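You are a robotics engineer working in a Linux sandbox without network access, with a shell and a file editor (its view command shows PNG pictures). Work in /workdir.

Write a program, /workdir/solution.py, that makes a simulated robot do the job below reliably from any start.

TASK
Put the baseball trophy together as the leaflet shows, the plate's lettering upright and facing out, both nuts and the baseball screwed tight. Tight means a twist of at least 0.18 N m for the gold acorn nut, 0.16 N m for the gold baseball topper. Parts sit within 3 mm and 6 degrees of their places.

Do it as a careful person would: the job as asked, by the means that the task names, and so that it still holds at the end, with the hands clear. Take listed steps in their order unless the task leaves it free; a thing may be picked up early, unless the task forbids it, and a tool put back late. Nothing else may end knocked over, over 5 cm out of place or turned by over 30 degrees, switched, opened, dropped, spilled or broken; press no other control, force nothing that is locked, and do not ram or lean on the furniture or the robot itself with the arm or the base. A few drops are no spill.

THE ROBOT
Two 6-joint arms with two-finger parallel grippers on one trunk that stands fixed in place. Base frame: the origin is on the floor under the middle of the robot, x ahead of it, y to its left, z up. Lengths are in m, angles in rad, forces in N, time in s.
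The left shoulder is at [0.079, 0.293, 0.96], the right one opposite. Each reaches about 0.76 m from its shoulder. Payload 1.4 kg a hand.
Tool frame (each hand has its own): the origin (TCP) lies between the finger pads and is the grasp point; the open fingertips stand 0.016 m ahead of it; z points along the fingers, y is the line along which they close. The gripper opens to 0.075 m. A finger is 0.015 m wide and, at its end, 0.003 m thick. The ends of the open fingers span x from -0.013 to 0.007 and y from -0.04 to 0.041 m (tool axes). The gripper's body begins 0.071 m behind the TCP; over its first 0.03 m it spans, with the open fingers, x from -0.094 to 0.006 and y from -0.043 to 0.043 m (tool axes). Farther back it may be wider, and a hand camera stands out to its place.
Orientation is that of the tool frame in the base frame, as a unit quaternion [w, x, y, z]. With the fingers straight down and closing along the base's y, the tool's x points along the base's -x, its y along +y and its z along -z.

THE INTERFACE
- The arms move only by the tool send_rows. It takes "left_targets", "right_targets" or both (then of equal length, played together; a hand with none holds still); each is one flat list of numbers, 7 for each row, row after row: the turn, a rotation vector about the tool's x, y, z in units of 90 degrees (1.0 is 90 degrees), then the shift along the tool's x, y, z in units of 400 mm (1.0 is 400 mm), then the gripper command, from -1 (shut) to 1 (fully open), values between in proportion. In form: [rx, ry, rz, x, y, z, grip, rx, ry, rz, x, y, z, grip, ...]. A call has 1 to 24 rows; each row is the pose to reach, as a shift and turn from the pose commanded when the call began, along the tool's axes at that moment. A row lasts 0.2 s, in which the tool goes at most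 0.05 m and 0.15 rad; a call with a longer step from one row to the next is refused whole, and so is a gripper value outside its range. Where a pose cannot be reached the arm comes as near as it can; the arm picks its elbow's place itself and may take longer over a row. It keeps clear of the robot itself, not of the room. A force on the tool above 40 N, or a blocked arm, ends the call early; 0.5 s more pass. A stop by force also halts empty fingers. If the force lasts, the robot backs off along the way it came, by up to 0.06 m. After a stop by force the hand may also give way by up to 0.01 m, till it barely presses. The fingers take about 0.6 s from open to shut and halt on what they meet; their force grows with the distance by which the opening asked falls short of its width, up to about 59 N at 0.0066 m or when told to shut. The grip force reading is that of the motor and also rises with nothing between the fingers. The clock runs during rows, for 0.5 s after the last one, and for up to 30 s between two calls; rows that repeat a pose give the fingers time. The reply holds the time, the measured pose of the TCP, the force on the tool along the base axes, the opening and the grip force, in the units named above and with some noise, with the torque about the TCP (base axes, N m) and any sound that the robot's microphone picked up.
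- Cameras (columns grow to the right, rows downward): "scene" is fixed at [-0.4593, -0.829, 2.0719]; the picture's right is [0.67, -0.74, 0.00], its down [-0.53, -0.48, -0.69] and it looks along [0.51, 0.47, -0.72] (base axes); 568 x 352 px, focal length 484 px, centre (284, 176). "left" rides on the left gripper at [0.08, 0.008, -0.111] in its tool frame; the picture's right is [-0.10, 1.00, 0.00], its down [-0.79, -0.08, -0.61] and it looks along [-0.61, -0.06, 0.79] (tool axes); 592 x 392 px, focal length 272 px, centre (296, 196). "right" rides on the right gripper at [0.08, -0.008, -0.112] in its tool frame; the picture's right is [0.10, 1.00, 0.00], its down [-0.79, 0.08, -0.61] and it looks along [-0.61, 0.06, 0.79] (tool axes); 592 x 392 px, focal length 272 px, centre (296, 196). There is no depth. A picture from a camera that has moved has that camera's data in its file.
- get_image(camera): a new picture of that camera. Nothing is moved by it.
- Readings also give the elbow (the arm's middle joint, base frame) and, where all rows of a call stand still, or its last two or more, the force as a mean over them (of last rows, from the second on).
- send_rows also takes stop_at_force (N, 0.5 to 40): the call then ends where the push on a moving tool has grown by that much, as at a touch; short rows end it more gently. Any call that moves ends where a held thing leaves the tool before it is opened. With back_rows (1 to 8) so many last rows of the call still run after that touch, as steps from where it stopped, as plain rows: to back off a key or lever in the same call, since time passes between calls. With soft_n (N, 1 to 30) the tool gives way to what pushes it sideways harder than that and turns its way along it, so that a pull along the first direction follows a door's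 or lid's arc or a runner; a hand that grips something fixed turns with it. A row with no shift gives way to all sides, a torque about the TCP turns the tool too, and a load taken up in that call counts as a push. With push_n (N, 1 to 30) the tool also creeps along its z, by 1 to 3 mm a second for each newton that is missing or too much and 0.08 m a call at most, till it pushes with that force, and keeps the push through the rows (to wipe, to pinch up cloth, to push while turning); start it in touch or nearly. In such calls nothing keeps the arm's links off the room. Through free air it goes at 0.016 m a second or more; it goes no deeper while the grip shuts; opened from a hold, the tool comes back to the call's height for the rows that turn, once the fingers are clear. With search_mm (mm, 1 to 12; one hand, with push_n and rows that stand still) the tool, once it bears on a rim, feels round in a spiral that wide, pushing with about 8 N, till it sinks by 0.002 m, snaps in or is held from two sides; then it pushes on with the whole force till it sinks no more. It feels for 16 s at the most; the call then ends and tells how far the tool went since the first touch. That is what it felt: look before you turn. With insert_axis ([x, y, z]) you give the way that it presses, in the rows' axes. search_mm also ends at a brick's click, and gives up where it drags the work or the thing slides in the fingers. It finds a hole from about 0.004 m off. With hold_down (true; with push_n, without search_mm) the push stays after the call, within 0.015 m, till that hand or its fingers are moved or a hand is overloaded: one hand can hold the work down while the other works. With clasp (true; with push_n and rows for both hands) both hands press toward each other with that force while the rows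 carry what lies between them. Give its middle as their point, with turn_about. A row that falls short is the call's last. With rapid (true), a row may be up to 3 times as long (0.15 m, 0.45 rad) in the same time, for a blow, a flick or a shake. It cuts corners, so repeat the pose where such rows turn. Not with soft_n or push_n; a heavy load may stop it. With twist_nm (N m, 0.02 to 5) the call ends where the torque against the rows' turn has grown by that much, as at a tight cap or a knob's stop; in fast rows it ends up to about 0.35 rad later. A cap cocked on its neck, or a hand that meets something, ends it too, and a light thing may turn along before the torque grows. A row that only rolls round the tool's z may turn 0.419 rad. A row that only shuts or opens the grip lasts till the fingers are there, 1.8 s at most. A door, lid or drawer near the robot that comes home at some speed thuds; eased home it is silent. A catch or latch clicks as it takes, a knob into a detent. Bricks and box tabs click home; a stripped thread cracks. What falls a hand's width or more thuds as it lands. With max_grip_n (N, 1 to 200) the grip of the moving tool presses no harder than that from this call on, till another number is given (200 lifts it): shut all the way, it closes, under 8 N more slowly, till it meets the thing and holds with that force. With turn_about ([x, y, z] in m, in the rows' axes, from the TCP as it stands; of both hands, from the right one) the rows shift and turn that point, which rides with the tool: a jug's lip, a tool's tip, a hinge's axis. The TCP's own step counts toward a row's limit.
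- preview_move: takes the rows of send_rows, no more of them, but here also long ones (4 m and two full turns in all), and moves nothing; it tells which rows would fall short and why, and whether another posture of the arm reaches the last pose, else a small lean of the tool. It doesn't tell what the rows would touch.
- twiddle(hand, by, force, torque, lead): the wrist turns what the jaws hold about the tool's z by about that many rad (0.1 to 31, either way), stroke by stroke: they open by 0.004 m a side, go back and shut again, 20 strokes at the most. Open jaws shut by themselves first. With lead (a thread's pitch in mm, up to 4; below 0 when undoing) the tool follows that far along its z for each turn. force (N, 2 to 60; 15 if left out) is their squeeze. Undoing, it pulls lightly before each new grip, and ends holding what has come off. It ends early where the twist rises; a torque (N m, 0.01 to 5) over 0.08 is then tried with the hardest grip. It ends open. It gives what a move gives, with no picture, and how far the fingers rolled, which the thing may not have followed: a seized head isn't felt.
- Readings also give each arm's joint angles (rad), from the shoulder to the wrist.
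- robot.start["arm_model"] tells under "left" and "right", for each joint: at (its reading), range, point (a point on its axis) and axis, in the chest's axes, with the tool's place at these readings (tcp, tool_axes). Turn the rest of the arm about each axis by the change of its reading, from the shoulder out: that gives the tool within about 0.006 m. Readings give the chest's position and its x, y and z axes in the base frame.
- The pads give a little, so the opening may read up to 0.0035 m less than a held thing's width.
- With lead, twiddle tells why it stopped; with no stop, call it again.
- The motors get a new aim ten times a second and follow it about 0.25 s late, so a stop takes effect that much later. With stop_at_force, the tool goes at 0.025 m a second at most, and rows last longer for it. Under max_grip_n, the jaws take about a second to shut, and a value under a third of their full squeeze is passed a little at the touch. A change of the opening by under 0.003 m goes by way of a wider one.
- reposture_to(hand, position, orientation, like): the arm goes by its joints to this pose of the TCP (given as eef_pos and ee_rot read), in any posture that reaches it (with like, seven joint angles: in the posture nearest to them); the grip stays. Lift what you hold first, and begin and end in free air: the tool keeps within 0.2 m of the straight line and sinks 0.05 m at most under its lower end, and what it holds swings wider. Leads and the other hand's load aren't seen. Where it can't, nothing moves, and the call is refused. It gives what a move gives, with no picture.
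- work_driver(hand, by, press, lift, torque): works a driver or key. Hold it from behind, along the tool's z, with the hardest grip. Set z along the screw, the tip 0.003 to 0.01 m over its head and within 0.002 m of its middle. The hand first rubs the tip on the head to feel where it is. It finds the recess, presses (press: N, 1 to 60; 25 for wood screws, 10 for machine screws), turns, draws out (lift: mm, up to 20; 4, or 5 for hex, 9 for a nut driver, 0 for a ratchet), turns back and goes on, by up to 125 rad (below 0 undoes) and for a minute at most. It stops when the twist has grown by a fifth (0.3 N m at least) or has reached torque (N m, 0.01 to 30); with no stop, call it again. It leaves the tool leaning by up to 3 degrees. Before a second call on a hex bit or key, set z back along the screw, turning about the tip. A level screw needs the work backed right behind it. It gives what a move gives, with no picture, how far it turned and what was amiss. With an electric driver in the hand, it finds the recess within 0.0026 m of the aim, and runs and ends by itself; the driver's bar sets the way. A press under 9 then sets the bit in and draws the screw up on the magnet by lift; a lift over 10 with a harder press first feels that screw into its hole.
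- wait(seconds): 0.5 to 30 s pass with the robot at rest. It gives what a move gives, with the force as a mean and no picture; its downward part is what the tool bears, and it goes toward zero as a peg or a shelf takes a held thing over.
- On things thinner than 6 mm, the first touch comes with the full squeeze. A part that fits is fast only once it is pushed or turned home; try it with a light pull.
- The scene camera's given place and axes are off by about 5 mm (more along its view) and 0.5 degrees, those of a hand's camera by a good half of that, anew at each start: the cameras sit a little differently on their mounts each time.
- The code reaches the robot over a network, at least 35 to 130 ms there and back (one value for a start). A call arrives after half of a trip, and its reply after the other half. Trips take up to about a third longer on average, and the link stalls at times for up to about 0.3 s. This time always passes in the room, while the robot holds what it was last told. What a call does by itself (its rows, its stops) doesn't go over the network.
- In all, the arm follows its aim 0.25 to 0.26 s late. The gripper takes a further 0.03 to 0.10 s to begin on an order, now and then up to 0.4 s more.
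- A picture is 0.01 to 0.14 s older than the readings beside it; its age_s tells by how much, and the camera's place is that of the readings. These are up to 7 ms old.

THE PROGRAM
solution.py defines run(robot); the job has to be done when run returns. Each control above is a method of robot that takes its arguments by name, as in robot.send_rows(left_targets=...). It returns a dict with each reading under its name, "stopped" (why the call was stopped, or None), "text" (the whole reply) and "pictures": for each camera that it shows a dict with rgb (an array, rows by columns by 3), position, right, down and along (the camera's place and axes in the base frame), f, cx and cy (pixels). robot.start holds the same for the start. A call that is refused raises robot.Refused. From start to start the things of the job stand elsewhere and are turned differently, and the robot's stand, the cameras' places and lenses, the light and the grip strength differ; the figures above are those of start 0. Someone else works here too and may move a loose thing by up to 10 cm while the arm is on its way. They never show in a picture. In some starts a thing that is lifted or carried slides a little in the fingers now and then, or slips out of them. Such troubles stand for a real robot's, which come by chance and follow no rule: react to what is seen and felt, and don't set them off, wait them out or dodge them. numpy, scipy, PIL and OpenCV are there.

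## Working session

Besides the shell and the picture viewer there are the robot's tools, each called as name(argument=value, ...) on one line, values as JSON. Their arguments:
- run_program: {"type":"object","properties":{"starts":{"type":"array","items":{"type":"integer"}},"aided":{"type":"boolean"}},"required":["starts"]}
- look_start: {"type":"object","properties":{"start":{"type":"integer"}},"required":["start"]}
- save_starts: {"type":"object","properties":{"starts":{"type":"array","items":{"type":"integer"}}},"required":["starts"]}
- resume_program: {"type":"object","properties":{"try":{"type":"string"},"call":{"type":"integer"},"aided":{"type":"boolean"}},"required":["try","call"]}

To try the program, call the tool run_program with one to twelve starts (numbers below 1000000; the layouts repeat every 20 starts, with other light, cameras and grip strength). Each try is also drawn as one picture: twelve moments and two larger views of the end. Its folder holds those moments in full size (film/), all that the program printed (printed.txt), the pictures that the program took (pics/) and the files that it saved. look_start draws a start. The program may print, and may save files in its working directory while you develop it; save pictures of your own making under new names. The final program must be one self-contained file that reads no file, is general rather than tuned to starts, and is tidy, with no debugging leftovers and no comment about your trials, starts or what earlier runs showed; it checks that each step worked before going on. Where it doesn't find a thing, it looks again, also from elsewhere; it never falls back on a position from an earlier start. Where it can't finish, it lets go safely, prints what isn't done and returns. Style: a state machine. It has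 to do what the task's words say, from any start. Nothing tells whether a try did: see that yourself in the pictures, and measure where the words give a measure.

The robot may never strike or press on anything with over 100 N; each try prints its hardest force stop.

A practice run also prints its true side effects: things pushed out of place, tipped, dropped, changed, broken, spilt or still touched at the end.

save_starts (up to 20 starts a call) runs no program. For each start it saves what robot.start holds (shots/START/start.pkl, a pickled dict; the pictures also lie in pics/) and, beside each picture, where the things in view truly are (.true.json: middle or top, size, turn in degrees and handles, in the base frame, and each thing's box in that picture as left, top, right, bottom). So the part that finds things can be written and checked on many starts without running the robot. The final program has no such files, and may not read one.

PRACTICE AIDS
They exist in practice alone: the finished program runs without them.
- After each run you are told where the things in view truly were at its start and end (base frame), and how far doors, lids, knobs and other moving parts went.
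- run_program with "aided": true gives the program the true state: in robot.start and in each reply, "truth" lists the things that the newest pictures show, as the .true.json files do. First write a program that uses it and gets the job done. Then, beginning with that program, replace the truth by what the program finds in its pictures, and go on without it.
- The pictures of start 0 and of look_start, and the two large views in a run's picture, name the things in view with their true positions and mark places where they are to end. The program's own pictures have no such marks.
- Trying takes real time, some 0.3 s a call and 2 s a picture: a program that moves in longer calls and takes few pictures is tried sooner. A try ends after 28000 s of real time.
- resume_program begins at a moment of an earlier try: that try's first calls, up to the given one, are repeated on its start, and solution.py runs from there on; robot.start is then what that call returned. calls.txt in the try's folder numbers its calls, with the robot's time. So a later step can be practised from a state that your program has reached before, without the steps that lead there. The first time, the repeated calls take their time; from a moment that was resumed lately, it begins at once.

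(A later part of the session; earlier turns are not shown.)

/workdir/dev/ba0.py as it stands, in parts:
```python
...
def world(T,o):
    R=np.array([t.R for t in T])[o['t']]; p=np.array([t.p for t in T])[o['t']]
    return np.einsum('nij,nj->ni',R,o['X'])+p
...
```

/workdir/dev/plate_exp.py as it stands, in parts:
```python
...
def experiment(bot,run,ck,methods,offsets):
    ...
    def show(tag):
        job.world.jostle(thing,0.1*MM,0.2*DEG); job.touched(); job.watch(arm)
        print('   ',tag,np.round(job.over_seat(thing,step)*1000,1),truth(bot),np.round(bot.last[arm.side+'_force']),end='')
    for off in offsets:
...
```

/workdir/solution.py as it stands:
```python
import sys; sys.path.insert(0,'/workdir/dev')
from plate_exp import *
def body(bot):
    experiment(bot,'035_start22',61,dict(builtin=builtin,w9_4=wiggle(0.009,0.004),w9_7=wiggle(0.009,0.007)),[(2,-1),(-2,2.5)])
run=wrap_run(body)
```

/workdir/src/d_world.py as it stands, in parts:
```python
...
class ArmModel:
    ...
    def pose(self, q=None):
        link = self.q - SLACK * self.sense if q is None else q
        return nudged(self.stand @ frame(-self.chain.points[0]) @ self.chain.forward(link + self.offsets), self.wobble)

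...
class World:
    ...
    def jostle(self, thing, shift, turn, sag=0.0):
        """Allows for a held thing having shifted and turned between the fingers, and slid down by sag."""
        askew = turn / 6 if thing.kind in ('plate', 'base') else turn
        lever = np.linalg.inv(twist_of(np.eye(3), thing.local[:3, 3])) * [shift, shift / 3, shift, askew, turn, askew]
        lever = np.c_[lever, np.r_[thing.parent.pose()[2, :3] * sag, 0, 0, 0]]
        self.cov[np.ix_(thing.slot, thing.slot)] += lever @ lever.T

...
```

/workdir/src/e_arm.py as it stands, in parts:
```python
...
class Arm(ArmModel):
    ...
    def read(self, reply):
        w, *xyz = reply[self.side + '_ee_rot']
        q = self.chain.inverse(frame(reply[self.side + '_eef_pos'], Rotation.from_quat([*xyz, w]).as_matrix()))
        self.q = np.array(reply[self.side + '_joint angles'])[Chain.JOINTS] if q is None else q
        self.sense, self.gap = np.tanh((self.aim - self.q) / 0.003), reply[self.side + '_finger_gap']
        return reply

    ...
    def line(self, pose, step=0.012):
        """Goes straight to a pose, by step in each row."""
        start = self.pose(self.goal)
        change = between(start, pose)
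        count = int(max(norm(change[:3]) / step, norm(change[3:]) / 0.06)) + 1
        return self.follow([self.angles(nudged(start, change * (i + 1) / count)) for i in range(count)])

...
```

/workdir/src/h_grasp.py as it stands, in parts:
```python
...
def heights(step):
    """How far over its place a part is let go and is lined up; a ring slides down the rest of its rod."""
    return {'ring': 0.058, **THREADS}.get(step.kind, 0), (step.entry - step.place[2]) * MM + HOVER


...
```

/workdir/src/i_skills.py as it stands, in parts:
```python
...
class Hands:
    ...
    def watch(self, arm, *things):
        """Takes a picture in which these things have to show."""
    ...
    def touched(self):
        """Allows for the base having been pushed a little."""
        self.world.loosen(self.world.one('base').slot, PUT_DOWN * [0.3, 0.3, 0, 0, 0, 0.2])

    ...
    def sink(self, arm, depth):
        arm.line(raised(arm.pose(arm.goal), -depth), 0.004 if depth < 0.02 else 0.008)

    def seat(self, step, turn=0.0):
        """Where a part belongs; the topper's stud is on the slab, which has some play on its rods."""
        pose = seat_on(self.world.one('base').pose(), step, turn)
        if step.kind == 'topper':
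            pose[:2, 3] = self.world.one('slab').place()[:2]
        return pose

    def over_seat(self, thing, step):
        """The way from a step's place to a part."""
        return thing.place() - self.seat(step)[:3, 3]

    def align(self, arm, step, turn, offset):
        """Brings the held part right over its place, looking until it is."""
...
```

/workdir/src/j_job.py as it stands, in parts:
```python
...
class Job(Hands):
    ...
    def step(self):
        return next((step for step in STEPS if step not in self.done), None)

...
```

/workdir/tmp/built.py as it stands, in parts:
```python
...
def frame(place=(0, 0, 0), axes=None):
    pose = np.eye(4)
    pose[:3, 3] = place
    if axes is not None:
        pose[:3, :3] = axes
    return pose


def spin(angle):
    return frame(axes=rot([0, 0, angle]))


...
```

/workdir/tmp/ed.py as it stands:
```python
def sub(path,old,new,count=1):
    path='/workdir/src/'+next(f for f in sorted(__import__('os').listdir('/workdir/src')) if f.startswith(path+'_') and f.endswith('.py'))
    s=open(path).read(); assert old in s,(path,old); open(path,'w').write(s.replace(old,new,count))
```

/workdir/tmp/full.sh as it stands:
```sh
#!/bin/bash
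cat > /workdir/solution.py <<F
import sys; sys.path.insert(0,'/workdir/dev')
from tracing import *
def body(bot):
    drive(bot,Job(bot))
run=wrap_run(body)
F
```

```bash
cd /workdir; cat src/i_skills.py
```

```text
from h_grasp import *
# ------------------------------------------------------------------- skills

# Places to look from and to wait at, for the left hand: x, y, z, yaw, tilt.
OUTLOOKS = [(0.30, 0.14, 1.03, -0.25, 0.45), (0.36, 0.22, 0.98, -0.1, 0.7), (0.29, 0.2, 1.0, -0.3, 0.05),
            (0.28, 0.36, 0.99, 0.2, 0.05), (0.33, 0.42, 1.0, 0.35, 0.6)]
PARKED = (0.26, 0.52, 1.0, 0.8, 0.15)
DRAG_FORCE = 7
STROKE = 2.05, -1.68  # the hand's roll at the start and the end of a stroke; what is left is for the last pull
SNUG, TIGHT = 0.08, 0.33  # N m beyond the wrist's friction; tight is well over what is asked, yet turns no trophy


def outlook(arm, x, y, z, yaw, tilt):
    side = np.sign(arm.chain.shoulder[1])
    return frame((x, side * y, z)) @ pointing(side * yaw, tilt)


def roll_of(arm, place):
    return wrap(heading(arm.pose(arm.goal)) - heading(plumb(arm, place)))


def standing(pose):
    return frame((*pose[:2, 3], TOP)) @ spin(heading(pose))


class Hands:
    """The moves that the job is made of, each guided and checked by sight."""

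    def __init__(self, robot):
        self.arms = [Arm(robot, side) for side in ('right', 'left')]
        self.world = Sight(self.arms)
        self.active = self.arms[0]

    def room(self, *without):
        return Room([thing for thing in self.world.things if thing not in without])

    def travel(self, arm, pose):
        """Brings a hand to a pose on a free way, the other arm first out of its way."""
        for other in self.arms:
            if other is not arm:
                self.park(other)
        self.glide(arm, pose)

    def park(self, arm):
        if not arm.parked:
            self.glide(arm, outlook(arm, *PARKED))
            arm.parked = True

    def glide(self, arm, pose):
        if arm is not self.active:
            arm.resume()  # a stop of either arm resets the commands of both
        self.active, arm.parked, arm.trim = arm, False, np.zeros(6)
        arm.follow(self.room(arm.held).route(arm, arm.angles(pose)))

    def watch(self, arm, *things):
        """Takes a picture in which these things have to show."""
        if arm.held:
            self.world.jostle(arm.held, 0.1 * MM, 0.2 * DEG, sag=3 * MM)
        self.world.look(arm)
        for thing in things:
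            if not self.world.sees(thing):
                thing.doubted = True
                raise Trouble(f'the {thing.kind} is not where it should be')

    def look_until(self, satisfied, targets):
        """Looks from where the hand is, then at the targets from one side after another; tells if that sufficed."""
        self.watch(self.active)
        for _ in range(10):
            if satisfied():
                return True
            plan = vantage(self.world, self.arms, self.active, targets())
            if plan:
                self.travel(plan.arm, plan.tool)
                self.watch(plan.arm)
        return satisfied()

    def touched(self):
        """Allows for the base having been pushed a little."""
        self.world.loosen(self.world.one('base').slot, PUT_DOWN * [0.3, 0.3, 0, 0, 0, 0.2])

    def take(self, arm, thing, tool):
        """Closes the fingers on a part, following it by sight."""
        relative = inv(thing.pose()) @ tool
        arm.opening = wide(thing.kind)
        self.travel(arm, raised(tool, BACK_OFF))
        self.watch(arm, thing)
        if norm(between(tool, thing.pose() @ relative)[:3]) > 0.008:
            raise Trouble(f'the {thing.kind} has moved')
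        arm.line(raised(thing.pose() @ relative, 0.014))
        self.watch(arm, thing)
        arm.settle(raised(thing.pose() @ relative, 0.01), 0.0012)
        arm.line(thing.pose() @ relative, 0.006)
        arm.grip(0)
        if not arm.feels(thing.kind):
            raise Trouble(f'the fingers missed the {thing.kind}')
        if thing.kind == 'plate':
            # Held, it shows only edge-on, so where it is between the fingers is seen by what it stands in.
            self.world.loosen(thing.parent.slot, PUT_DOWN * [1, 1, 0, 0, 0, 0.5])
            self.watch(arm)
        pose, tool = thing.pose(), arm.pose()
        off = apply(inv(tool) @ pose, np.array(HOLDS[thing.kind].place) * MM)[1]
        self.world.put(thing, frame(-off * tool[:3, 1]) @ pose, arm, np.zeros(6))
        self.world.jostle(thing, 0.5 * MM, 0.4 * DEG)
        arm.held = thing

    def drag(self, arm, site):
        """Slides the base over the table by its holder."""
        base = arm.held
        path = path_to(standing(base.pose()), site)
        relative, way = inv(path[0]) @ arm.pose(arm.goal), between(path[0], site)[:3]
        arm.brace(DRAG_FORCE * way / norm(way))
        for pose in path[1:]:
            arm.line(pose @ relative, 0.006)
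            arm.trim = np.clip(arm.trim + 0.5 * arm.error(), -0.2, 0.2)
            self.world.jostle(base, 1 * MM, 2 * DEG)
            self.world.look(arm)
        arm.relax()
        self.let_go(arm, standing(base.pose()), None, PUT_DOWN)
        self.watch(arm, base)

    def lift(self, arm):
        """Raises the part that the fingers have closed on and sees how it sits in them."""
        arm.line(raised(arm.pose(arm.goal), 0.035), 0.008)
        self.watch(arm, arm.held)

    def let_go(self, arm, pose, parent, doubt):
        """Opens the fingers and lifts them clear of the part, which then is at pose."""
        thing, arm.held = arm.held, None
        self.world.put(thing, pose, parent, doubt)
        arm.grip(wide(thing.kind))
        self.rise(arm, 0.04)

    def rise(self, arm, height):
        """Lifts the hand straight up, by as much of this height as it can."""
        arm.trim = np.zeros(6)
        poses = [raised(arm.pose(), part) for part in np.linspace(height, 0, 8, endpoint=False)]
        arm.line(next((pose for pose in poses if arm.chain.margin(arm.solve(pose)) > 0.03), poses[-1]))

    def set_down(self, arm, pose):
        """Stands the held part on the table."""
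        thing = arm.held
        self.travel(arm, raised(pose, 0.03) @ inv(thing.local))
        self.watch(arm, thing)
        arm.line(raised(pose, 0.01) @ inv(thing.local))
        arm.trim = 0.6 * arm.error()
        arm.line(raised(pose, -0.003) @ inv(thing.local), 0.004)
        self.let_go(arm, standing(thing.pose()), None, PUT_DOWN)
        self.watch(arm, thing)

    def sink(self, arm, depth):
        arm.line(raised(arm.pose(arm.goal), -depth), 0.004 if depth < 0.02 else 0.008)

    def seat(self, step, turn=0.0):
        """Where a part belongs; the topper's stud is on the slab, which has some play on its rods."""
        pose = seat_on(self.world.one('base').pose(), step, turn)
        if step.kind == 'topper':
            pose[:2, 3] = self.world.one('slab').place()[:2]
        return pose

    def over_seat(self, thing, step):
        """The way from a step's place to a part."""
        return thing.place() - self.seat(step)[:3, 3]

    def align(self, arm, step, turn, offset):
        """Brings the held part right over its place, looking until it is."""
        base, thing = self.world.one('base'), arm.held
        for attempt in range(6):
            self.watch(arm, base, thing)
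            over = self.seat(step, turn) @ frame((*offset, heights(step)[1]))
            miss = between(thing.pose(), over)
            if norm(miss[:2]) > 0.02:
                raise Trouble('the base has moved')
            if attempt and norm(miss[:2]) < 0.0009 and abs(miss[2]) < 0.002 and norm(miss[3:]) < 0.7 * DEG:
                break
            arm.settle(over @ inv(thing.local), 0.0008)

    def thread(self, arm, step, turn):
        """Gets the held part started on its rod or in its slot, trying a little aside where it meets the rim."""
        thing, entry = arm.held, heights(step)[1] - HOVER
        scale = np.array((1.3 if step.kind == 'plate' else 0.6, 0.6)) * MM
        for attempt in range(10):
            offset = scale * np.sqrt(max(0, attempt - 1)) * np.array([np.cos(2.4 * attempt), np.sin(2.4 * attempt)])
            self.align(arm, step, turn, offset)
            over = arm.pose(arm.goal)
            self.sink(arm, self.over_seat(thing, step)[2] - entry + 0.008)
            self.world.jostle(thing, 0.4 * MM, 0.8 * DEG)
            self.watch(arm, thing)
            off = self.over_seat(thing, step)
            if off[2] < entry - 0.004 and norm(off[:2]) < 0.005 and lean(thing.pose()) < 4 * DEG:
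                return
            arm.line(over)
            self.touched()
        raise Trouble(f'the {step.kind} does not go on')

    def swing(self, arm, place, roll, pace=0.1, **options):
        """Rolls the hand, pointing down at a place, to an angle; returns the torque against tightening."""
        start = roll_of(arm, place)
        rolls = np.linspace(start, roll, int(abs(roll - start) / pace) + 2)[1:]
        return arm.follow([arm.angles(plumb(arm, place, one)) for one in rolls], **options)[arm.side + '_moment'][2]

    def stroke(self, arm, place, torques):
        """Turns what the fingers hold, by small steps while it resists; tells if it came tight.

        torques holds what was felt since it began to resist, from stroke to stroke.
        """
        while True:
            roll = roll_of(arm, place)
            if len(torques) > 4 and np.mean(torques[-4:]) < SNUG:
                torques.clear()
            if torques and arm.chain.margin(arm.solve(plumb(arm, place, roll - 0.04))) > 0.025:
                torques.append(self.swing(arm, place, roll - 0.04) - np.median(arm.idle))
                if np.mean(torques[-2:]) > TIGHT:
                    return True
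            elif roll < STROKE[1] + 0.05:
                return False
            else:
                try:
                    arm.idle.append(self.swing(arm, place, STROKE[1], twist_nm=0.2))
                    torques += [0] * int(arm.idle[-1] - np.median(arm.idle) > SNUG)
                except Resisted:
                    torques.append(0)

    def screw(self, arm, thing, step):
        """Turns a part that sits on its thread down till it is tight."""
        hold, torques = HOLDS[thing.kind], [0] * int(self.over_seat(thing, step)[2] < 1.5 * MM)

        def place():
            rest = np.clip(self.over_seat(thing, step)[2], 0, THREADS[thing.kind])
            return self.seat(step)[:3, 3] + (0, 0, rest + (hold.place[2] + hold.depth - 1) * MM)

        arm.opening = wide(thing.kind)
        self.travel(arm, raised(plumb(arm, place(), STROKE[0]), 0.04))
        self.watch(arm, thing)
        arm.line(plumb(arm, place(), STROKE[0]), 0.006)
        for _ in range(16):
            self.watch(arm, thing)
            arm.grip(0)
            if not arm.feels(thing.kind):
                raise Trouble(f'the fingers missed the {thing.kind}')
            tight = self.stroke(arm, place(), torques)
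            if torques:
                arm.relax()
                self.touched()
            arm.grip(wide(thing.kind))
            self.world.loosen(thing.slot, SEATED * [0, 0, 1, 0, 0, 0])
            if tight:
                return self.rise(arm, 0.04)
            thing.change(np.array([0, 0, (STROKE[1] - STROKE[0]) / (2 * np.pi) * MM, 0, 0, 0]))
            self.swing(arm, place(), STROKE[0], pace=0.13)
        raise Trouble(f'the {thing.kind} does not get tight')
```

```bash
cd /workdir; cat src/j_job.py; cat dev/tracing.py
```

```text
from i_skills import *
# ------------------------------------------------------------------ the job

PATIENCE = 7  # troubles in one step before the job is given up


class Job(Hands):
    """The state machine: each state is a method that returns the next one."""

    def __init__(self, robot):
        super().__init__(robot)
        self.mishaps = Trouble, robot.Refused
        self.mounted, self.done, self.troubles, self.site = {}, set(), Counter(), None
        self.thing = self.plan = self.then = None
        self.state = self.survey

    def advance(self):
        try:
            self.state = self.state()
        except self.mishaps as mishap:
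            print(f'Trouble: {mishap}')
            if self.state == self.fetch:
                self.plan.arm.shunned.append(self.plan.arm.solve(self.plan.tool))
            self.troubles[self.step()] += 1
            self.state = self.recover if self.troubles[self.step()] < PATIENCE else self.give_up

    def step(self):
        return next((step for step in STEPS if step not in self.done), None)

    def survey(self):
        """Looks over the whole table with both hands."""
        for arm, place in itertools.product(self.arms, OUTLOOKS):
            self.travel(arm, outlook(arm, *place))
            self.watch(arm)
        return self.choose

    def search(self):
        """Looks round till nothing is missing and all is where it is thought to be."""
        if not self.look_until(lambda: not self.world.missing() and not self.world.doubts(), self.world.leads):
            for thing in set(self.world.doubts()) & set(self.world.loose()):
                self.world.forget(thing)
            raise Trouble(f'the {[*self.world.missing(), *(thing.kind for thing in self.world.doubts())][0]} is not to be seen')
        return self.choose

    def choose(self):
        """Decides what to do next."""
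        step = self.step()
        if step is None:
            return self.inspect
        if self.world.missing() or self.world.doubts():
            return self.search
        if any(arm.held for arm in self.arms):
            # One more try with the same grasp; then the part is put down to be taken afresh.
            again, self.then = self.then == self.mount or step.kind == self.thing.kind == 'plate', self.stow
            return self.mount if again else self.stow
        base = self.world.one('base')
        if self.site is not None or not self.workable(base.pose()):
            return self.relocate
        if step in self.mounted:
            return self.confirm
        takers = self.takers(base.pose(), step)
        parts = [thing for thing in self.world.all(step.kind) if thing not in self.mounted.values()]
        parts.sort(key=lambda thing: min(norm(thing.place()[:2] - arm.chain.shoulder) for arm in takers))
        for thing in parts:
            plan = mounting(takers, thing, step, base.pose(), self.room(thing))
            if plan:
                return self.order(thing, plan, self.mount)
        if step.kind == 'plate':
            return self.arrange(parts[0], lambda room: mounting(takers, parts[0], step, base.pose(), room), self.mount)
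        return self.shift(parts[0], takers, [])

    def takers(self, base, step):
        return [arm for arm in self.arms if step.kind == 'plate' or rod_strain(arm, base, step) < np.inf]

    def users(self, thing):
        """The arms that may have to mount a part."""
        base = self.world.one('base').pose() if self.site is None else self.site
        return {arm for step in STEPS if step.kind == thing.kind for arm in self.takers(base, step)} or self.arms

    def workable(self, site):
        """Tells if the steps that remain can be done with the base at this site."""
        if not all(self.takers(site, step) for step in STEPS if step not in self.done):
            return False
        room = Room(self.world.all('block'), [skin_of([('base', site)])])
        return STEPS[0] in self.mounted or bool(mounting(self.arms, self.world.one('plate'), STEPS[0], site, room))

    def relocate(self):
        """Picks a site for the base within the arms' upright reach, and clears the way there."""
        base, plate = self.world.one('base'), self.world.one('plate')
        pulls = holder_grasps(self.world, self.arms, base)
        fixed = self.room(*self.world.stack(base), *self.world.loose())
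        if self.site is None or not hauling(pulls, base, self.site, fixed):
            plate_grasps = [] if STEPS[0] in self.mounted else holder_grasps(self.world, self.arms, plate)
            options = (plan.goal for plan in sites(self.world, self.arms, pulls, plate_grasps)[:40])
            self.site = next((site for site in options if hauling(pulls, base, site, fixed) and self.workable(site)), None)
        if self.site is None:
            raise Trouble('there is no site for the base')
        return self.arrange(base, lambda room: hauling(pulls, base, self.site, room), self.haul)

    def arrange(self, thing, planner, then, sweep=(), waiting=()):
        """Orders a move of a thing or, where other parts are in its way, first that of one of those."""
        stack, loose = self.world.stack(thing), [other for other in self.world.loose() if other not in waiting]
        plan = planner(self.room(*stack))
        if plan:
            return self.order(thing, plan, then)
        plan = planner(self.room(*stack, *loose))
        if not plan:
            raise Trouble(f'the {thing.kind} is out of reach')
        blocker = min((other for other in loose if other is not thing), key=lambda other: Room([other]).gap(plan.sweep))
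        return self.shift(blocker, self.users(blocker), [*sweep, *plan.sweep], [*waiting, thing])

    def shift(self, thing, takers, sweep, waiting=()):
        return self.arrange(thing, lambda room: ferrying(self.world, self.arms, thing, takers, sweep, room),
                            self.ferry, sweep, waiting)

    def order(self, thing, plan, then):
        self.thing, self.plan, self.then = thing, plan, then
        return self.fetch

    def fetch(self):
        """Takes hold of the thing that is to be moved."""
        self.take(self.plan.arm, self.thing, self.plan.tool)
        if self.thing.kind != 'base':
            self.lift(self.plan.arm)
        return self.then

    def haul(self):
        self.drag(self.plan.arm, self.site)
        self.site = None
        return self.choose

    def ferry(self):
        self.set_down(self.plan.arm, self.plan.goal)
        return self.choose

    def stow(self):
        """Puts the held part down at the best free place."""
        arm, thing = self.plan.arm, self.thing
        goals = spots(self.world, thing, arm, self.users(thing), [])
        plan = placing(arm, thing, goals, (0, BACK_OFF), self.room(thing), need=0)
        if not plan:
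            raise Trouble(f'there is no place to put the {thing.kind} down')
        self.set_down(arm, plan.goal)
        return self.choose

    def mount(self):
        """Brings the held part onto its rod or into its slot."""
        arm, step, base = self.plan.arm, self.step(), self.world.one('base')
        plan = seating(arm, self.thing, step, base.pose(), self.room(self.thing), need=0)
        if not plan:
            raise Trouble(f'the {step.kind} cannot be brought to its place as it is held')
        low, high = heights(step)
        self.travel(arm, raised(plan.tool, high + 0.006))
        self.thread(arm, step, heading(inv(base.pose()) @ plan.goal))
        self.mounted[step] = self.thing
        self.sink(arm, self.over_seat(self.thing, step)[2] - low + 0.003)
        if step.kind in THREADS:
            self.stroke(arm, np.r_[self.seat(step)[:2, 3], arm.pose(arm.goal)[2, 3]], [])
        return self.release

    def release(self):
        """Leaves the held part to settle in its place."""
        step, base = self.step(), self.world.one('base')
        turn = np.pi * round(heading(inv(base.pose()) @ self.thing.pose()) / np.pi)
        self.touched()
        doubt = SEATED * (8 if step.kind == 'plate' else 3)
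        self.let_go(self.plan.arm, raised(self.seat(step, turn), THREADS.get(step.kind, 0)), base, doubt)
        return self.confirm

    def seated(self, step, leeway=0.0):
        """Tells if the last picture shows a step's part in its place, or up to leeway over it."""
        thing = self.mounted[step]
        off = self.over_seat(thing, step)
        if step.kind == 'plate' and (self.world.doubt(thing)[2] > 0.8 * MM or lean(thing.pose()) > 4 * DEG):
            return False  # its height can be told only from a view of its face
        return self.world.sees(thing) and norm(off[:2]) < 0.0035 and -0.003 < off[2] < leeway + 0.0028

    def unseated(self, steps, leeway=0.0):
        """Looks at the parts of these steps till each has shown in its place; returns the steps left over."""
        left = list(steps)

        def all_seen():
            left[:] = [step for step in left if not self.seated(step, leeway)]
            return not left

        self.look_until(all_seen, lambda: Room([self.mounted[left[0]]]).points)
        return left

    def confirm(self):
        """Checks that the part last put on sits in its place; if not, it has to be found and put on again."""
        step = self.step()
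        if self.unseated([step], THREADS.get(step.kind, 0)):
            thing = self.mounted.pop(step)
            if step.kind != 'plate':
                self.world.forget(thing)
            raise Trouble(f'the {step.kind} is not in its place')
        if step.kind in THREADS:
            return self.tighten
        self.done.add(step)
        return self.choose

    def tighten(self):
        """Screws the part last put on tight."""
        step, base = self.step(), self.world.one('base').pose()
        self.screw(min(self.arms, key=lambda arm: rod_strain(arm, base, step)), self.mounted[step], step)
        if self.unseated([step]):
            raise Trouble(f'the {step.kind} is tight before it is down')
        self.done.add(step)
        return self.choose

    def recover(self):
        """Gets the hand clear after a trouble, with its part if that is still in the fingers."""
        arm, thing, step = self.active, self.active.held, self.step()
        if not thing:
            arm.grip(max(arm.opening, min(OPEN, arm.gap + 0.02)))
        elif thing.kind == 'base':
            self.let_go(arm, standing(thing.pose()), None, STANDING)
        elif self.mounted.get(step) is thing or (not arm.feels(thing.kind) and self.at_entry(thing, step)):
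            self.mounted[step] = thing
            return self.release
        elif not arm.feels(thing.kind):
            self.world.forget(thing)
            arm.held = None
            arm.grip(wide(thing.kind))
        if self.room(arm.held).clearance(bodies(arm, arm.q, arm.gap, arm.held)) < 0.015:
            self.rise(arm, 0.04)
        return self.search

    def at_entry(self, thing, step):
        off = self.over_seat(thing, step)
        return thing.kind == step.kind and norm(off[:2]) < 0.005 and off[2] < heights(step)[1] + 0.02

    def inspect(self):
        """Looks the trophy over and takes the hands away."""
        unseen = self.unseated(STEPS)
        self.park(self.active)
        print('Not seen in its place: ' + ', '.join(step.kind for step in unseen) if unseen else 'The trophy is together.')

    def give_up(self):
        """Lets go safely, takes the hands away and tells what is not done."""
        with suppress(*self.mishaps):
            if self.recover() == self.release:
                self.release()
            elif any(arm.held for arm in self.arms):
                self.stow()
        for arm in sorted(self.arms, key=lambda arm: arm is not self.active):
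            with suppress(*self.mishaps):
                if arm.held:
                    self.sink(arm, apply(arm.held.pose(), CORNERS[arm.held.kind])[:, 2].min() - TOP)
            with suppress(*self.mishaps):
                if arm.held:
                    self.let_go(arm, arm.held.pose(), None, STANDING)
                self.park(arm)
        print('Not done: ' + (', '.join(step.kind for step in STEPS if step not in self.done) or 'the last look'))


def run(robot):
    job = Job(robot)
    while job.state:
        job.advance()
from harness import *
from j_job import *
def mm(d): return '%s %s'%(np.round(d[:3]*1000,1),np.round(d[3:]/DEG,1))
def instrument(bot,moves=True,looks=True):
    def patch(cls,name,after):
        f=getattr(cls,name); f=getattr(f,'orig',f)
        def g(s,*a,**k):
            r=f(s,*a,**k); after(s,r,*a); return r
        g.orig=f; setattr(cls,name,g)
    def moved(tag):
        def after(arm,r,*a):
            print(bot.n,tag,arm.side[0],'err',mm(between(arm.pose(arm.goal),arm.pose())),'trim',np.round(arm.trim*1000).astype(int),'F',np.round(bot.last[arm.side+'_force']))
        return after
    if moves:
        patch(Arm,'follow',moved('follow')); patch(Arm,'settle',moved('settle'))
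        patch(Arm,'grip',lambda arm,r,*a:print(bot.n,'grip gap %.1f'%(arm.gap*1000),bot.last[arm.side+'_gripper_force']))
    if looks:
        patch(Hands,'swing',lambda J,r,arm,place,roll:print('   swing %.2f M %.2f'%(roll,r)))
        patch(Hands,'over_seat',lambda J,r,T,step:print('   over',T.kind,np.round(r*1000,1),'lean %.1f'%(lean(T.pose())/DEG)))
        patch(Sight,'look',lambda W,r,arm:print(bot.n,'look',arm.side[0],' '.join('%s%.2f'%(t.kind[:2],x) for t,x in W.shares.items()),'| held '+mm(np.r_[arm.held.local[:3,3],rotvec(arm.held.pose())]) if arm.held else ''))
    def overlay(W,r,arm):
        im=draw(np.clip(W.view.image,0,255).astype(np.uint8),W.view,W.things+arm.hand(),sc=2)
        Image.fromarray(im).save('ov_%d.jpg'%bot.n,quality=90)
    if isinstance(bot,Play):
        f=Sight.look
        def g(W,arm):
            r=f(W,arm); overlay(W,r,arm); return r
        g.orig=getattr(f,'orig',f); Sight.look=g
def drive(bot,job,until=None,moves=True):
    """Runs the state machine with checkpoints; the trace goes to trace.txt."""
    import contextlib
    instrument(bot,moves)
    with open('trace.txt','w') as f, contextlib.redirect_stdout(f):
        try:
            while job.state is not None:
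                name=job.state.__name__
                if not isinstance(bot,Play): checkpoint(bot,job); bot.save()
                if until and until(job): break
                T,p=job.thing,job.plan
                print('==',bot.n,name,*((T.kind,p.arm.side,np.round(T.place()[:2],3),'tilt',round(np.degrees(np.arccos(min(1,-p.tool[2,2])))),job.then.__name__,np.round(p.goal[:2,3],2)) if name=='fetch' else ()),flush=True)
                job.advance()
        except Exception: traceback.print_exc(file=f)
    print(''.join(open('trace.txt').readlines()[-2:])[-300:])
```

```bash
cd /workdir; sed -i "s/'035_start22',61/'035_start22',65/" solution.py; cat solution.py; ls runs/035_start22 | head -30; grep -n "==" runs/035_start22/trace.txt | head -20
```

```text
import sys; sys.path.insert(0,'/workdir/dev')
from plate_exp import *
def body(bot):
    experiment(bot,'035_start22',65,dict(builtin=builtin,w9_4=wiggle(0.009,0.004),w9_7=wiggle(0.009,0.007)),[(2,-1),(-2,2.5)])
run=wrap_run(body)
calls.txt
ck_0.pkl
ck_25.pkl
ck_278.pkl
ck_279.pkl
ck_280.pkl
ck_37.pkl
ck_513.pkl
ck_514.pkl
ck_515.pkl
ck_53.pkl
ck_540.pkl
ck_542.pkl
ck_558.pkl
ck_65.pkl
film
film.png
log.pkl
pics
printed.txt
solution.py
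trace.txt
1:== 0 survey
24:== 25 choose
25:== 25 relocate
26:== 25 fetch base right [ 0.5  -0.02] tilt 30 haul [0.34 0.  ]
35:== 37 haul
51:== 53 choose
52:== 53 fetch plate right [0.4  0.18] tilt 34 mount [0.31 0.  ]
63:== 65 mount
218:== 278 recover
220:== 279 search
222:== 280 choose
223:== 280 mount
387:== 513 recover
389:== 514 search
391:== 515 choose
392:== 515 mount
412:== 540 release
415:== 542 confirm
```

resume_program(try="035_start22", call=65, aided=true)

```text
start 22: the program ran to its end; ended at 125 s after 10 calls; force stops 0; side effects: tr plate is still touched; picture: runs/036_start22/film.png
truly, at the start (base frame, m): lettered plate middle [0.395, 0.182, 0.744], turned -93.0 degrees; gold foot ring middle [0.55, 0.197, 0.728], turned 13.0 degrees; red column middle [0.609, 0.155, 0.762], turned 140.0 degrees; gold foot ring middle [0.544, -0.179, 0.728], turned 35.0 degrees; red column middle [0.411, -0.41, 0.762], turned 146.0 degrees; marble top slab middle [0.479, -0.308, 0.733], turned -47.0 degrees; gold acorn nut middle [0.41, 0.305, 0.74], turned -108.0 degrees; gold acorn nut middle [0.375, -0.147, 0.74], turned 104.0 degrees; gold baseball topper middle [0.418, 0.418, 0.763], turned -67.0 degrees; marble trophy base middle [0.504, -0.021, 0.796], turned -93.0 degrees; slotted block middle [0.395, 0.182, 0.726], turned -93.0 degrees
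truly, at the end (base frame, m): lettered plate middle [0.305, 0.002, 0.775], turned -94.0 degrees; gold foot ring middle [0.55, 0.197, 0.728], turned 13.0 degrees; red column middle [0.609, 0.155, 0.762], turned 140.0 degrees; gold foot ring middle [0.544, -0.179, 0.728], turned 35.0 degrees; marble top slab middle [0.479, -0.308, 0.733], turned -47.0 degrees; gold acorn nut middle [0.41, 0.305, 0.74], turned -108.0 degrees; gold acorn nut middle [0.375, -0.147, 0.74], turned 104.0 degrees; gold baseball topper middle [0.418, 0.418, 0.763], turned -67.0 degrees; marble trophy base middle [0.338, -0.001, 0.796], turned -94.0 degrees; slotted block middle [0.392, 0.182, 0.726], turned -93.0 degrees; folded grey jeans middle [0.55, 0.749, 0.76], turned -92.0 degrees
builtin (2, -1)Traceback (most recent call last):
  File "/workdir/dev/harness.py", line 10, in run
    try: body(bot)
         ~~~~^^^^^
  File "solution.py", line 4, in body
    experiment(bot,'035_start22',65,dict(builtin=builtin,w9_4=wiggle(0.009,0.004),w9_7=wiggle(0.009,0.007)),[(2,-1),(-2,2.5)])
    ~~~~~~~~~~^^^^^^^^^^^^^^^^^^^^^^^^^^^^^^^^^^^^^^^^^^^^^^^^^^^^^^^^^^^^^^^^^^^^^^^^^^^^^^^^^^^^^^^^^^^^^^^^^^^^^^^^^^^^^^^^
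  File "/workdir/dev/plate_exp.py", line 17, in experiment
    method(job,arm,thing,step,show); print()
    ~~~~~~^^^^^^^^^^^^^^^^^^^^^^^^^
  File "/workdir/dev/plate_exp.py", line 20, in builtin
    job.sink(arm,0.007); show('landed')
                         ~~~~^^^^^^^^^^
  File "/workdir/dev/plate_exp.py", line 11, in show
    print('   ',tag,np.round(job.over_seat(thing,step)*1000,1),truth(bot),np.round(bot.last[arm.side+'_force']),end='')
                                                                                   ~~~~~~~~^^^^^^^^^^^^^^^^^^^
KeyError: 'right_force'
```

```bash
cd /workdir; python - <<'E'
p='dev/plate_exp.py'; s=open(p).read()
s=s.replace("job.world.jostle(thing,0.1*MM,0.2*DEG); job.touched(); job.watch(arm)\n","F=np.round(bot.last.get(arm.side+'_force',0)); job.world.jostle(thing,0.1*MM,0.2*DEG); job.touched(); job.watch(arm)\n")
s=s.replace("np.round(bot.last[arm.side+'_force']),end='')","F,end='')")
open(p,'w').write(s)
E
cat dev/harness.py | head -80
```

```text
from rec import *
import traceback, time, io, os, glob
import b_shapes
def truth_of(bot,kind,near):
    c=[t for t in bot.truth if KIND.get(t['name'])==kind]
    return min(c,key=lambda t:np.linalg.norm(np.array(t['centre'])-near)) if c else None
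def wrap_run(body):
    def run(robot):
        bot=Rec(robot)
        try: body(bot)
        except Exception: traceback.print_exc(file=sys.stdout)
        finally: bot.save()
    return run
def checkpoint(bot,obj):
    class P(pickle.Pickler):
        def persistent_id(s,o):
            if o is bot: return 'bot'
            if o is bot.Refused: return 'none'
            if type(o).__name__=='View': return 'none'
            if type(o) is list:
                for k,v in b_shapes.SHAPES.items():
                    if o is v: return k
    with open('ck_%d.pkl'%bot.n,'wb') as f: P(f).dump(obj)
def restore(bot,run,n):
    class U(pickle.Unpickler):
        def persistent_load(s,k): return bot if k=='bot' else None if k=='none' else b_shapes.SHAPES[k]
    bot.n0=n
    job=U(open('/workdir/runs/%s/ck_%d.pkl'%(run,n),'rb')).load()
    upgrade(job.world)
    job.mishaps=b_shapes.Trouble,bot.Refused; job.active=job.active or job.arms[0]
    for arm in job.arms:
        for k,v in dict(idle=[0.05],shunned=[],parked=n>0 and arm is not job.active).items(): arm.__dict__.setdefault(k,v)
    return job
def upgrade(W):
    import numpy as np
    if not hasattr(W,'votes'):
        W.votes=np.where(W.bare,1.,-1.); W.unseen=np.ones(W.votes.shape)
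    for arm in W.arms:
        if len(arm.blur)==8:
            arm.blur=np.r_[arm.blur,0]; arm.slot=np.r_[arm.slot,len(W.cov)]; W.cov=np.pad(W.cov,(0,1)); W.cov[-1,-1]=0.09
```

resume_program(try="035_start22", call=65, aided=true)

```text
start 22: the program ran to its end; ended at 259 s after 81 calls; force stops 0; side effects: tr plate is still touched; picture: runs/037_start22/film.png
truly, at the start (base frame, m): lettered plate middle [0.395, 0.182, 0.744], turned -93.0 degrees; gold foot ring middle [0.55, 0.197, 0.728], turned 13.0 degrees; red column middle [0.609, 0.155, 0.762], turned 140.0 degrees; gold foot ring middle [0.544, -0.179, 0.728], turned 35.0 degrees; red column middle [0.411, -0.41, 0.762], turned 146.0 degrees; marble top slab middle [0.479, -0.308, 0.733], turned -47.0 degrees; gold acorn nut middle [0.41, 0.305, 0.74], turned -108.0 degrees; gold acorn nut middle [0.375, -0.147, 0.74], turned 104.0 degrees; gold baseball topper middle [0.418, 0.418, 0.763], turned -67.0 degrees; marble trophy base middle [0.504, -0.021, 0.796], turned -93.0 degrees; slotted block middle [0.395, 0.182, 0.726], turned -93.0 degrees
truly, at the end (base frame, m): lettered plate middle [0.317, 0.003, 0.78], turned -94.0 degrees; gold foot ring middle [0.55, 0.197, 0.728], turned 13.0 degrees; red column middle [0.609, 0.155, 0.762], turned 140.0 degrees; gold acorn nut middle [0.41, 0.305, 0.74], turned -108.0 degrees; gold baseball topper middle [0.418, 0.418, 0.763], turned -67.0 degrees; marble trophy base middle [0.338, -0.001, 0.796], turned -94.0 degrees; slotted block middle [0.392, 0.182, 0.726], turned -93.0 degrees; folded grey jeans middle [0.55, 0.749, 0.76], turned -92.0 degrees
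builtin (2, -1)    landed [-4.2 -2.   9.7] (array([-3.8, -0.4,  9. ]), 0) [ 1. -1.  4.]  ! 77 send_rows stopped in row 3 (right hand): it sank and bears again, or is held from two sides; the commanded pose is now the measured one {'the right tool went since the first touch': [0.0034, 0.0, -0.01]}
  ['the right tool went since the first touch: [0.0034, 0.0, -0.01]', 'stopped in row 3 (right hand): it sank and bears again, or is held from two sides; the commanded pose is now the measured one']    after [ 0.6  2.4 -4.9] (array([ 0.2, -0.1, -0. ]), 1) [-1.  0.  1.]
w9_4 (2, -1)    landed [-0.7 -1.5  6. ] (array([ 0.3, -1.1,  4. ]), 8) [ 2. -0.  4.]    after [-0.1  0.1  5.7] (array([ 0.2, -0.1,  4. ]), 7) [ 1. -0.  6.]
w9_7 (2, -1)    landed [-0.7 -1.2  7.6] (array([ 0.3, -1.1,  5. ]), 7) [ 1. -0.  3.]    after [-0.4 -1.3  7.7] (array([ 0.3, -1.1,  5. ]), 6) [-1. -2.  7.]
builtin (-2, 2.5)    landed [-0.6  2.   6.4] (array([0. , 2.9, 4. ]), 7) [-0. -1.  3.]  ! 116 send_rows None {'the right tool went since the first touch': [-0.0013, 0.0, -0.0006]}
  ['the right tool went since the first touch: [-0.0013, 0.0, -0.0006]']    after [-0.2  2.2 13.7] (array([0. , 2.9, 3. ]), 7) [  1. -10.  13.]
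w9_4 (-2, 2.5)    landed [ 4.7 10.2 13.4] (array([ 4.5, 11.2, 11. ]), 4) [ 0. -1.  5.]    after [ 7.6 11.9 12.9] (array([ 7.3, 13.4, 11. ]), 3) [ 1. -2.  7.]
w9_7 (-2, 2.5)    landed [ 5.8  9.2 13.4] (array([ 5.5, 10.3, 11. ]), 4) [ 0. -1.  5.]    after [9.9 2.2 3.3] (array([9.9, 4.6, 1. ]), 5) [ 2. -0.  2.]
```

```bash
cd /workdir/tmp; cat t34.py; python t34.py 035_start22 2>&1 | head -40; for s in 25 12 34; do python t34.py 035_start$s 2>/dev/null | head -8; done
```

```text
from ld import *
# t34.py RUN: each press of the plate: hover estimate, error after the sink, true place
import re
run=full(sys.argv[1]); bot=Play(run); L=open('/workdir/runs/%s/trace.txt'%run).read().split('\n')
vec=lambda l,k=1:np.array(l.split('[')[k].split(']')[0].split(),float)
for i,l in enumerate(L[:-3]):
    if l.startswith('   over plate') and ' follow ' in L[i+1] and ' look ' in L[i+2] and L[i+3].startswith('   over'):
        n=int(L[i+2].split()[0]); tr=bot.log[n][2]['truth']
        b=[t for t in tr if KIND.get(t['name'])=='base']; p=[t for t in tr if KIND.get(t['name'])=='plate']
        if b and p:
            B=frame(b[0]['centre'])@spin((b[0]['yaw']+90)*DEG); t=apply(inv(B),p[0]['centre'])*1000+(30.3,0,30)
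            print(n,'hover',vec(l),'err',vec(L[i+1]),vec(L[i+1],2),'F',vec(L[i+1],4),'est',vec(L[i+3]),L[i+3].split()[-1],'true',np.round(t,1),'tilt',p[0]['tilt'],'yaw',p[0]['yaw']-b[0]['yaw'],L[i+2].split('held')[1][:18])
90 hover [-1.1  1.1 14.7] err [-1.5  0.3  9.6] [-0.2 -0.1  0. ] F [-0. -1.  8.] est [-2.1  1.5 10.7] 0.6 true [-1.9  1.8 10. ] tilt 1 yaw -1.0  [23.2  0.1 28.6] 
117 hover [-2.1  1.4 15.9] err [-0.9  1.1  9.4] [-0.  -0.1  0.4] F [-2. -2.  9.] est [-2.   1.8  9.2] 0.4 true [-1.9  1.8  9. ] tilt 0 yaw 0.0  [23.   0.1 29.5] 
140 hover [ 0.3 -0.5 14.4] err [-1.1 -0.7  9.1] [-0.3 -0.1 -0.2] F [-0. -1.  8.] est [-3.   0.1  9.6] 0.2 true [-2.8 -0.3 10. ] tilt 2 yaw -1.0  [23.7  0.  31.9] 
164 hover [ 0.5 -1.1 12.7] err [0.5 1.5 4.4] [-0.2 -0.1  0.3] F [ 0. -2.  4.] est [-0.3  0.9  6.2] 0.1 true [0.2 0.9 8. ] tilt 1 yaw 0.0  [24.   0.1 33.1] 
187 hover [-1.7  2.6 13.8] err [-2.2  0.   7.4] [-0.4  0.1  0.2] F [-0. -1.  8.] est [-3.3  2.7  8.8] 0.2 true [-2.9  1.7  9. ] tilt 1 yaw 0.0  [23.   0.  32.5] 
213 hover [ 0.6 -0.6 15.7] err [-0.8 -0.1  9.2] [-0.3 -0.1 -0.1] F [-1. -2.  8.] est [-3.  -1.9  8.4] 0.3 true [-2.6 -2.3  9. ] tilt 1 yaw 0.0  [23.5  0.1 32.8] 
221 hover [ 2.   0.7 15.1] err [ 0.1 -1.   6.5] [ 0.  -0.1  0.1] F [-1. -4.  6.] est [0.2 0.8 6.6] 0.0 true [0.2 0.9 7. ] tilt 1 yaw 0.0  [23.4  0.1 32.6] 
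244 hover [-1.9  1.5 15.1] err [-1.4 -0.9  8.4] [-0.4  0.3 -0. ] F [-1. -2.  8.] est [-4.4  1.3  8.2] 0.6 true [-3.8  0.6  9. ] tilt 1 yaw 0.0  [23.3  0.1 32.9] 
270 hover [ 1.3 -1.4 15. ] err [-0.9 -0.2  8.3] [-0.1  0.2  0. ] F [ 0. -2.  8.] est [-2.3 -2.7  8.3] 0.5 true [-1.6 -3.2  9. ] tilt 1 yaw 0.0  [23.6  0.1 32.9] 
277 hover [ 0.2  3.6 15.2] err [1.  1.7 7.6] [ 0.2 -0.2 -0.1] F [-1. -2.  6.] est [1.1 5.5 6.6] 0.1 true [1.9 5.  8. ] tilt 1 yaw 0.0  [24.   0.1 33.4] 
305 hover [ 1.  -2.4 13.5] err [-1.9 -0.3  8.1] [-0.2  0.1  0.4] F [-2. -2.  8.] est [-3.5  0.5  9.7] 0.2 true [-2.8 -0.3 11. ] tilt 3 yaw 0.0  [23.4 -0.  35.3] 
330 hover [ 0.3  1.6 15.2] err [-1.1 -0.9  8.8] [-0.3  0.2  0. ] F [-1. -2.  8.] est [-2.9  0.1  9.1] 0.4 true [-1.8 -0.2 10. ] tilt 2 yaw 0.0  [23.1  0.  35.5] 
355 hover [-1.6 -0.2 14.2] err [-0.9  0.3  8.1] [-0.3  0.1 -0. ] F [-1. -2.  6.] est [-2.9  1.   9. ] 0.2 true [-2.8 -0.3 10. ] tilt 2 yaw 0.0  [23.4 -0.  35.6] 
381 hover [ 0.2 -0.7 14.3] err [-1.6 -0.2  7.6] [ 0.  -0.2  0. ] F [ 1. -2.  8.] est [-2.2 -0.7  9. ] 0.3 true [-1.7 -1.2 10. ] tilt 2 yaw 0.0  [23.3  0.  35.4] 
404 hover [-0.6  2.4 13.9] err [-1.4  0.   8.7] [-0.1  0.4 -0. ] F [-1. -2.  9.] est [-3.5  3.5 10. ] 0.9 true [-2.9  1.7 11. ] tilt 4 yaw 0.0  [23.2 -0.  38.3] 
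428 hover [-0.  -2.4 14.7] err [-0.1 -0.4  8.3] [-0.1 -0.1  0.2] F [ 0. -1.  7.] est [-2.3 -2.2  9.1] 0.3 true [-1.6 -3.2 11. ] tilt 3 yaw 0.0  [23.7  0.  38.6] 
436 hover [ 1.4  1.4 14.3] err [0.2 0.6 5.2] [ 0.1 -0.1  0.2] F [ 1. -1.  6.] est [0.3 2.2 5.9] 0.1 true [1.1 2.  7. ] tilt 3 yaw 0.0  [23.7 -0.  38.2] 
463 hover [-0.2  2.1 13.5] err [ 0.  -0.6  8.1] [-0.2  0.2  0.2] F [-0. -1.  8.] est [-3.   1.7  9.8] 0.2 true [-2.8  0.7 10. ] tilt 3 yaw 0.0  [23.  -0.1 37.9] 
486 hover [ 0.6 -2.6 14.1] err [-0.4  0.   8.2] [-0.2  0.1 -0.1] F [ 0. -2.  8.] est [-1.8 -3.   9.2] 0.6 true [-0.6 -3.2 10. ] tilt 3 yaw 0.0  [23.9  0.1 38.2] 
512 hover [ 0.6  3.7 13.9] err [-0.5  0.3  6.6] [-0.4 -0.  -0.1] F [-1. -2.  8.] est [-1.3  4.3  6.9] 0.3 true [-1.   2.8 10. ] tilt 1 yaw 0.0  [23.3  0.1 40. ] 
539 hover [ 0.7  0.5 14.2] err [ 0.9 -0.6  0.5] [-0.2 -0.1  0.2] F [0. 0. 1.] est [-0.4  0.4  0.9] 0.1 true [ 0.2 -0.1  2. ] tilt 2 yaw 0.0  [23.7 -0.  38.5] 
Traceback (most recent call last):
  File "/workdir/tmp/t34.py", line 12, in <module>
    print(n,'hover',vec(l),'err',vec(L[i+1]),vec(L[i+1],2),'F',vec(L[i+1],4),'est',vec(L[i+3]),L[i+3].split()[-1],'true',np.round(t,1),'tilt',p[0]['tilt'],'yaw',p[0]['yaw']-b[0]['yaw'],L[i+2].split('held')[1][:18])
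                                                                                                                                                                                         ~~~~~~~~~~~~~~~~~~~~^^^
IndexError: list index out of range
91 hover [-0.3  0.5 14.3] err [-0.3  1.   8.8] [ 0.2  0.2 -0.2] F [-1. -3. 10.] est [-1.9  1.9  9.4] 0.3 true [-1.9  1.8  9. ] tilt 1 yaw 0.0  [15.3 -0.1 33.6] 
112 hover [-0.3 -0.3 13.4] err [-0.4  0.8  8.1] [-0.  -0.  -0.1] F [-1. -4. 11.] est [-1.5  1.6 10.6] 0.1 true [-1.9  1.8  9. ] tilt 1 yaw 0.0  [14.5 -0.1 32.9] 
135 hover [-0.6 -0.6 14.3] err [-0.1  0.7  9.3] [-0.  -0.  -0.4] F [-1. -4. 12.] est [-2.6  1.9  9.7] 0.2 true [-2.9  1.7  9. ] tilt 1 yaw 0.0  [14.8 -0.2 34.1] 
160 hover [-0.1 -1.  13. ] err [0.4 0.6 0.2] [-0.3 -0.1 -0.2] F [1. 1. 2.] est [-0.2 -0.3  1.9] 0.5 true [-0.8  0.8  1. ] tilt 1 yaw 0.0  [15.2 -0.2 34.1] 
110 hover [ 0.7  1.2 13.3] err [-0.8 -0.3  6.9] [-0.2  0.2  0. ] F [ 1. -1.  7.] est [-1.7 -2.2  8.7] 0.5 true [-1.6 -2.2 10. ] tilt 1 yaw 1.0  [16.1 -0.1 37.8] 
135 hover [-0.4 -1.8 16.4] err [-0.6 -0.4  8.6] [-0.1  0.2  0.2] F [1. 0. 6.] est [-0.7 -2.1  6.5] 0.2 true [-0.6 -2.2  8. ] tilt 0 yaw 1.0  [16.2 -0.1 38.7] 
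149 hover [-0.6 -0.9 15.3] err [-0.5 -0.8  7.8] [ 0.  -0.2  0.1] F [ 2. -0.  5.] est [-0.9 -2.   7.2] 0.2 true [-0.6 -2.2  8. ] tilt 0 yaw 1.0  [15.7 -0.1 38.3] 
173 hover [ 2.  -1.9 11.7] err [-0.5  1.6  0.1] [0.4 0.2 0. ] F [1. 0. 1.] est [-0.3 -0.7  3.1] 0.4 true [ 0.3 -1.1  4. ] tilt 1 yaw 1.0  [15.6 -0.2 38.2] 
84 hover [ 0.1 -0.1 13.8] err [0.2 1.8 7. ] [ 0.3 -0.3  0.1] F [-2. -3. 10.] est [-1.1  2.   8.4] 0.4 true [-0.9  2.4  9. ] tilt 0 yaw 0.0  [14.3 -0.2 35.3] 
102 hover [-0.6  0.3 13.2] err [-0.7  1.1  6.7] [0.3 0.2 0.1] F [-3. -2. 12.] est [-3.   1.5  8.9] 0.4 true [-2.9  2.3  9. ] tilt 0 yaw 0.0  [14.2 -0.2 35.1] 
120 hover [-1.2 -0.9 13.1] err [0.4 0.4 6.8] [ 0.4 -0.1 -0.2] F [-2. -2. 11.] est [-2.1  1.1  8.9] 0.3 true [-1.9  2.3  9. ] tilt 0 yaw 0.0  [14.2 -0.2 35.1] 
137 hover [ 1.2 -0.6 14.3] err [1.  1.3 1. ] [ 0.2 -0.5  0.3] F [1. 0. 2.] est [0.2 0.1 2.4] 0.4 true [0.2 1.4 1. ] tilt 0 yaw 0.0  [13.9 -0.2 34.2] 
```

```bash
cd /workdir/tmp; python - <<'E'
from ed import sub
sub('i','''            over = self.seat(step, turn) @ frame((*offset, heights(step)[1]))
''','''            over = frame((*offset, heights(step)[1])) @ self.seat(step, turn)
''')
sub('i','''        """Gets the held part started on its rod or in its slot, trying a little aside where it meets the rim."""
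        thing, entry = arm.held, heights(step)[1] - HOVER
        scale = np.array((1.3 if step.kind == 'plate' else 0.6, 0.6)) * MM
        for attempt in range(10):
            offset = scale * np.sqrt(max(0, attempt - 1)) * np.array([np.cos(2.4 * attempt), np.sin(2.4 * attempt)])
            self.align(arm, step, turn, offset)
            over = arm.pose(arm.goal)
            self.sink(arm, self.over_seat(thing, step)[2] - entry + 0.008)
''','''        """Gets the held part started on its rod or in its slot.

        Where it meets the rim, the next try is a little aside and allows for the drift on the way down.
        """
        thing, entry, drift = arm.held, heights(step)[1] - HOVER, np.zeros(2)
        for attempt in range(10):
            aside = 0.5 * MM * np.sqrt(max(0, attempt - 1)) * spin(2.4 * attempt)[:2, 0]
            self.align(arm, step, turn, aside - drift)
            over, start = arm.pose(arm.goal), self.over_seat(thing, step)
            self.sink(arm, start[2] - entry + 0.008)
''')
sub('i','''                return
            arm.line(over)
''','''                return
            drift += (np.clip((off - start)[:2], -0.003, 0.003) - drift) / (attempt + 2)
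            arm.line(over)
''')
E
bash full.sh; cat sum.sh show.sh
```

```text
#!/bin/bash
# sum.sh RUNPREFIX : the states and troubles of each try, in short
for r in /workdir/runs/$1*; do
  echo -n "$(basename $r): "
  awk '/^== /{ if($3=="fetch"){ printf "%s%s%s ", ($(NF-2)=="mount"||$(NF-3)=="mount"?toupper(substr($4,1,2)):substr($4,1,2)), substr($5,1,1), "" } else if($3=="search"||$3=="stow"||$3=="give_up"){printf "<%s@%s> ", $3,$2}; n=$2 } /^Trouble/{printf "\n    !!%s:%s\n    ", n, substr($0,9)} /^Not |^Traceback|Error/{print}' $r/trace.txt; echo
done
show () { awk -v a=$2 -v b=$3 '{n=($1=="=="?$2:($1=="!"?$2:$1)); if(n+0>0) c=n+0; if(c>=a&&c<=b) print}' /workdir/runs/${R:-031}_start$1/trace.txt | cut -c1-${W:-130}; }
```

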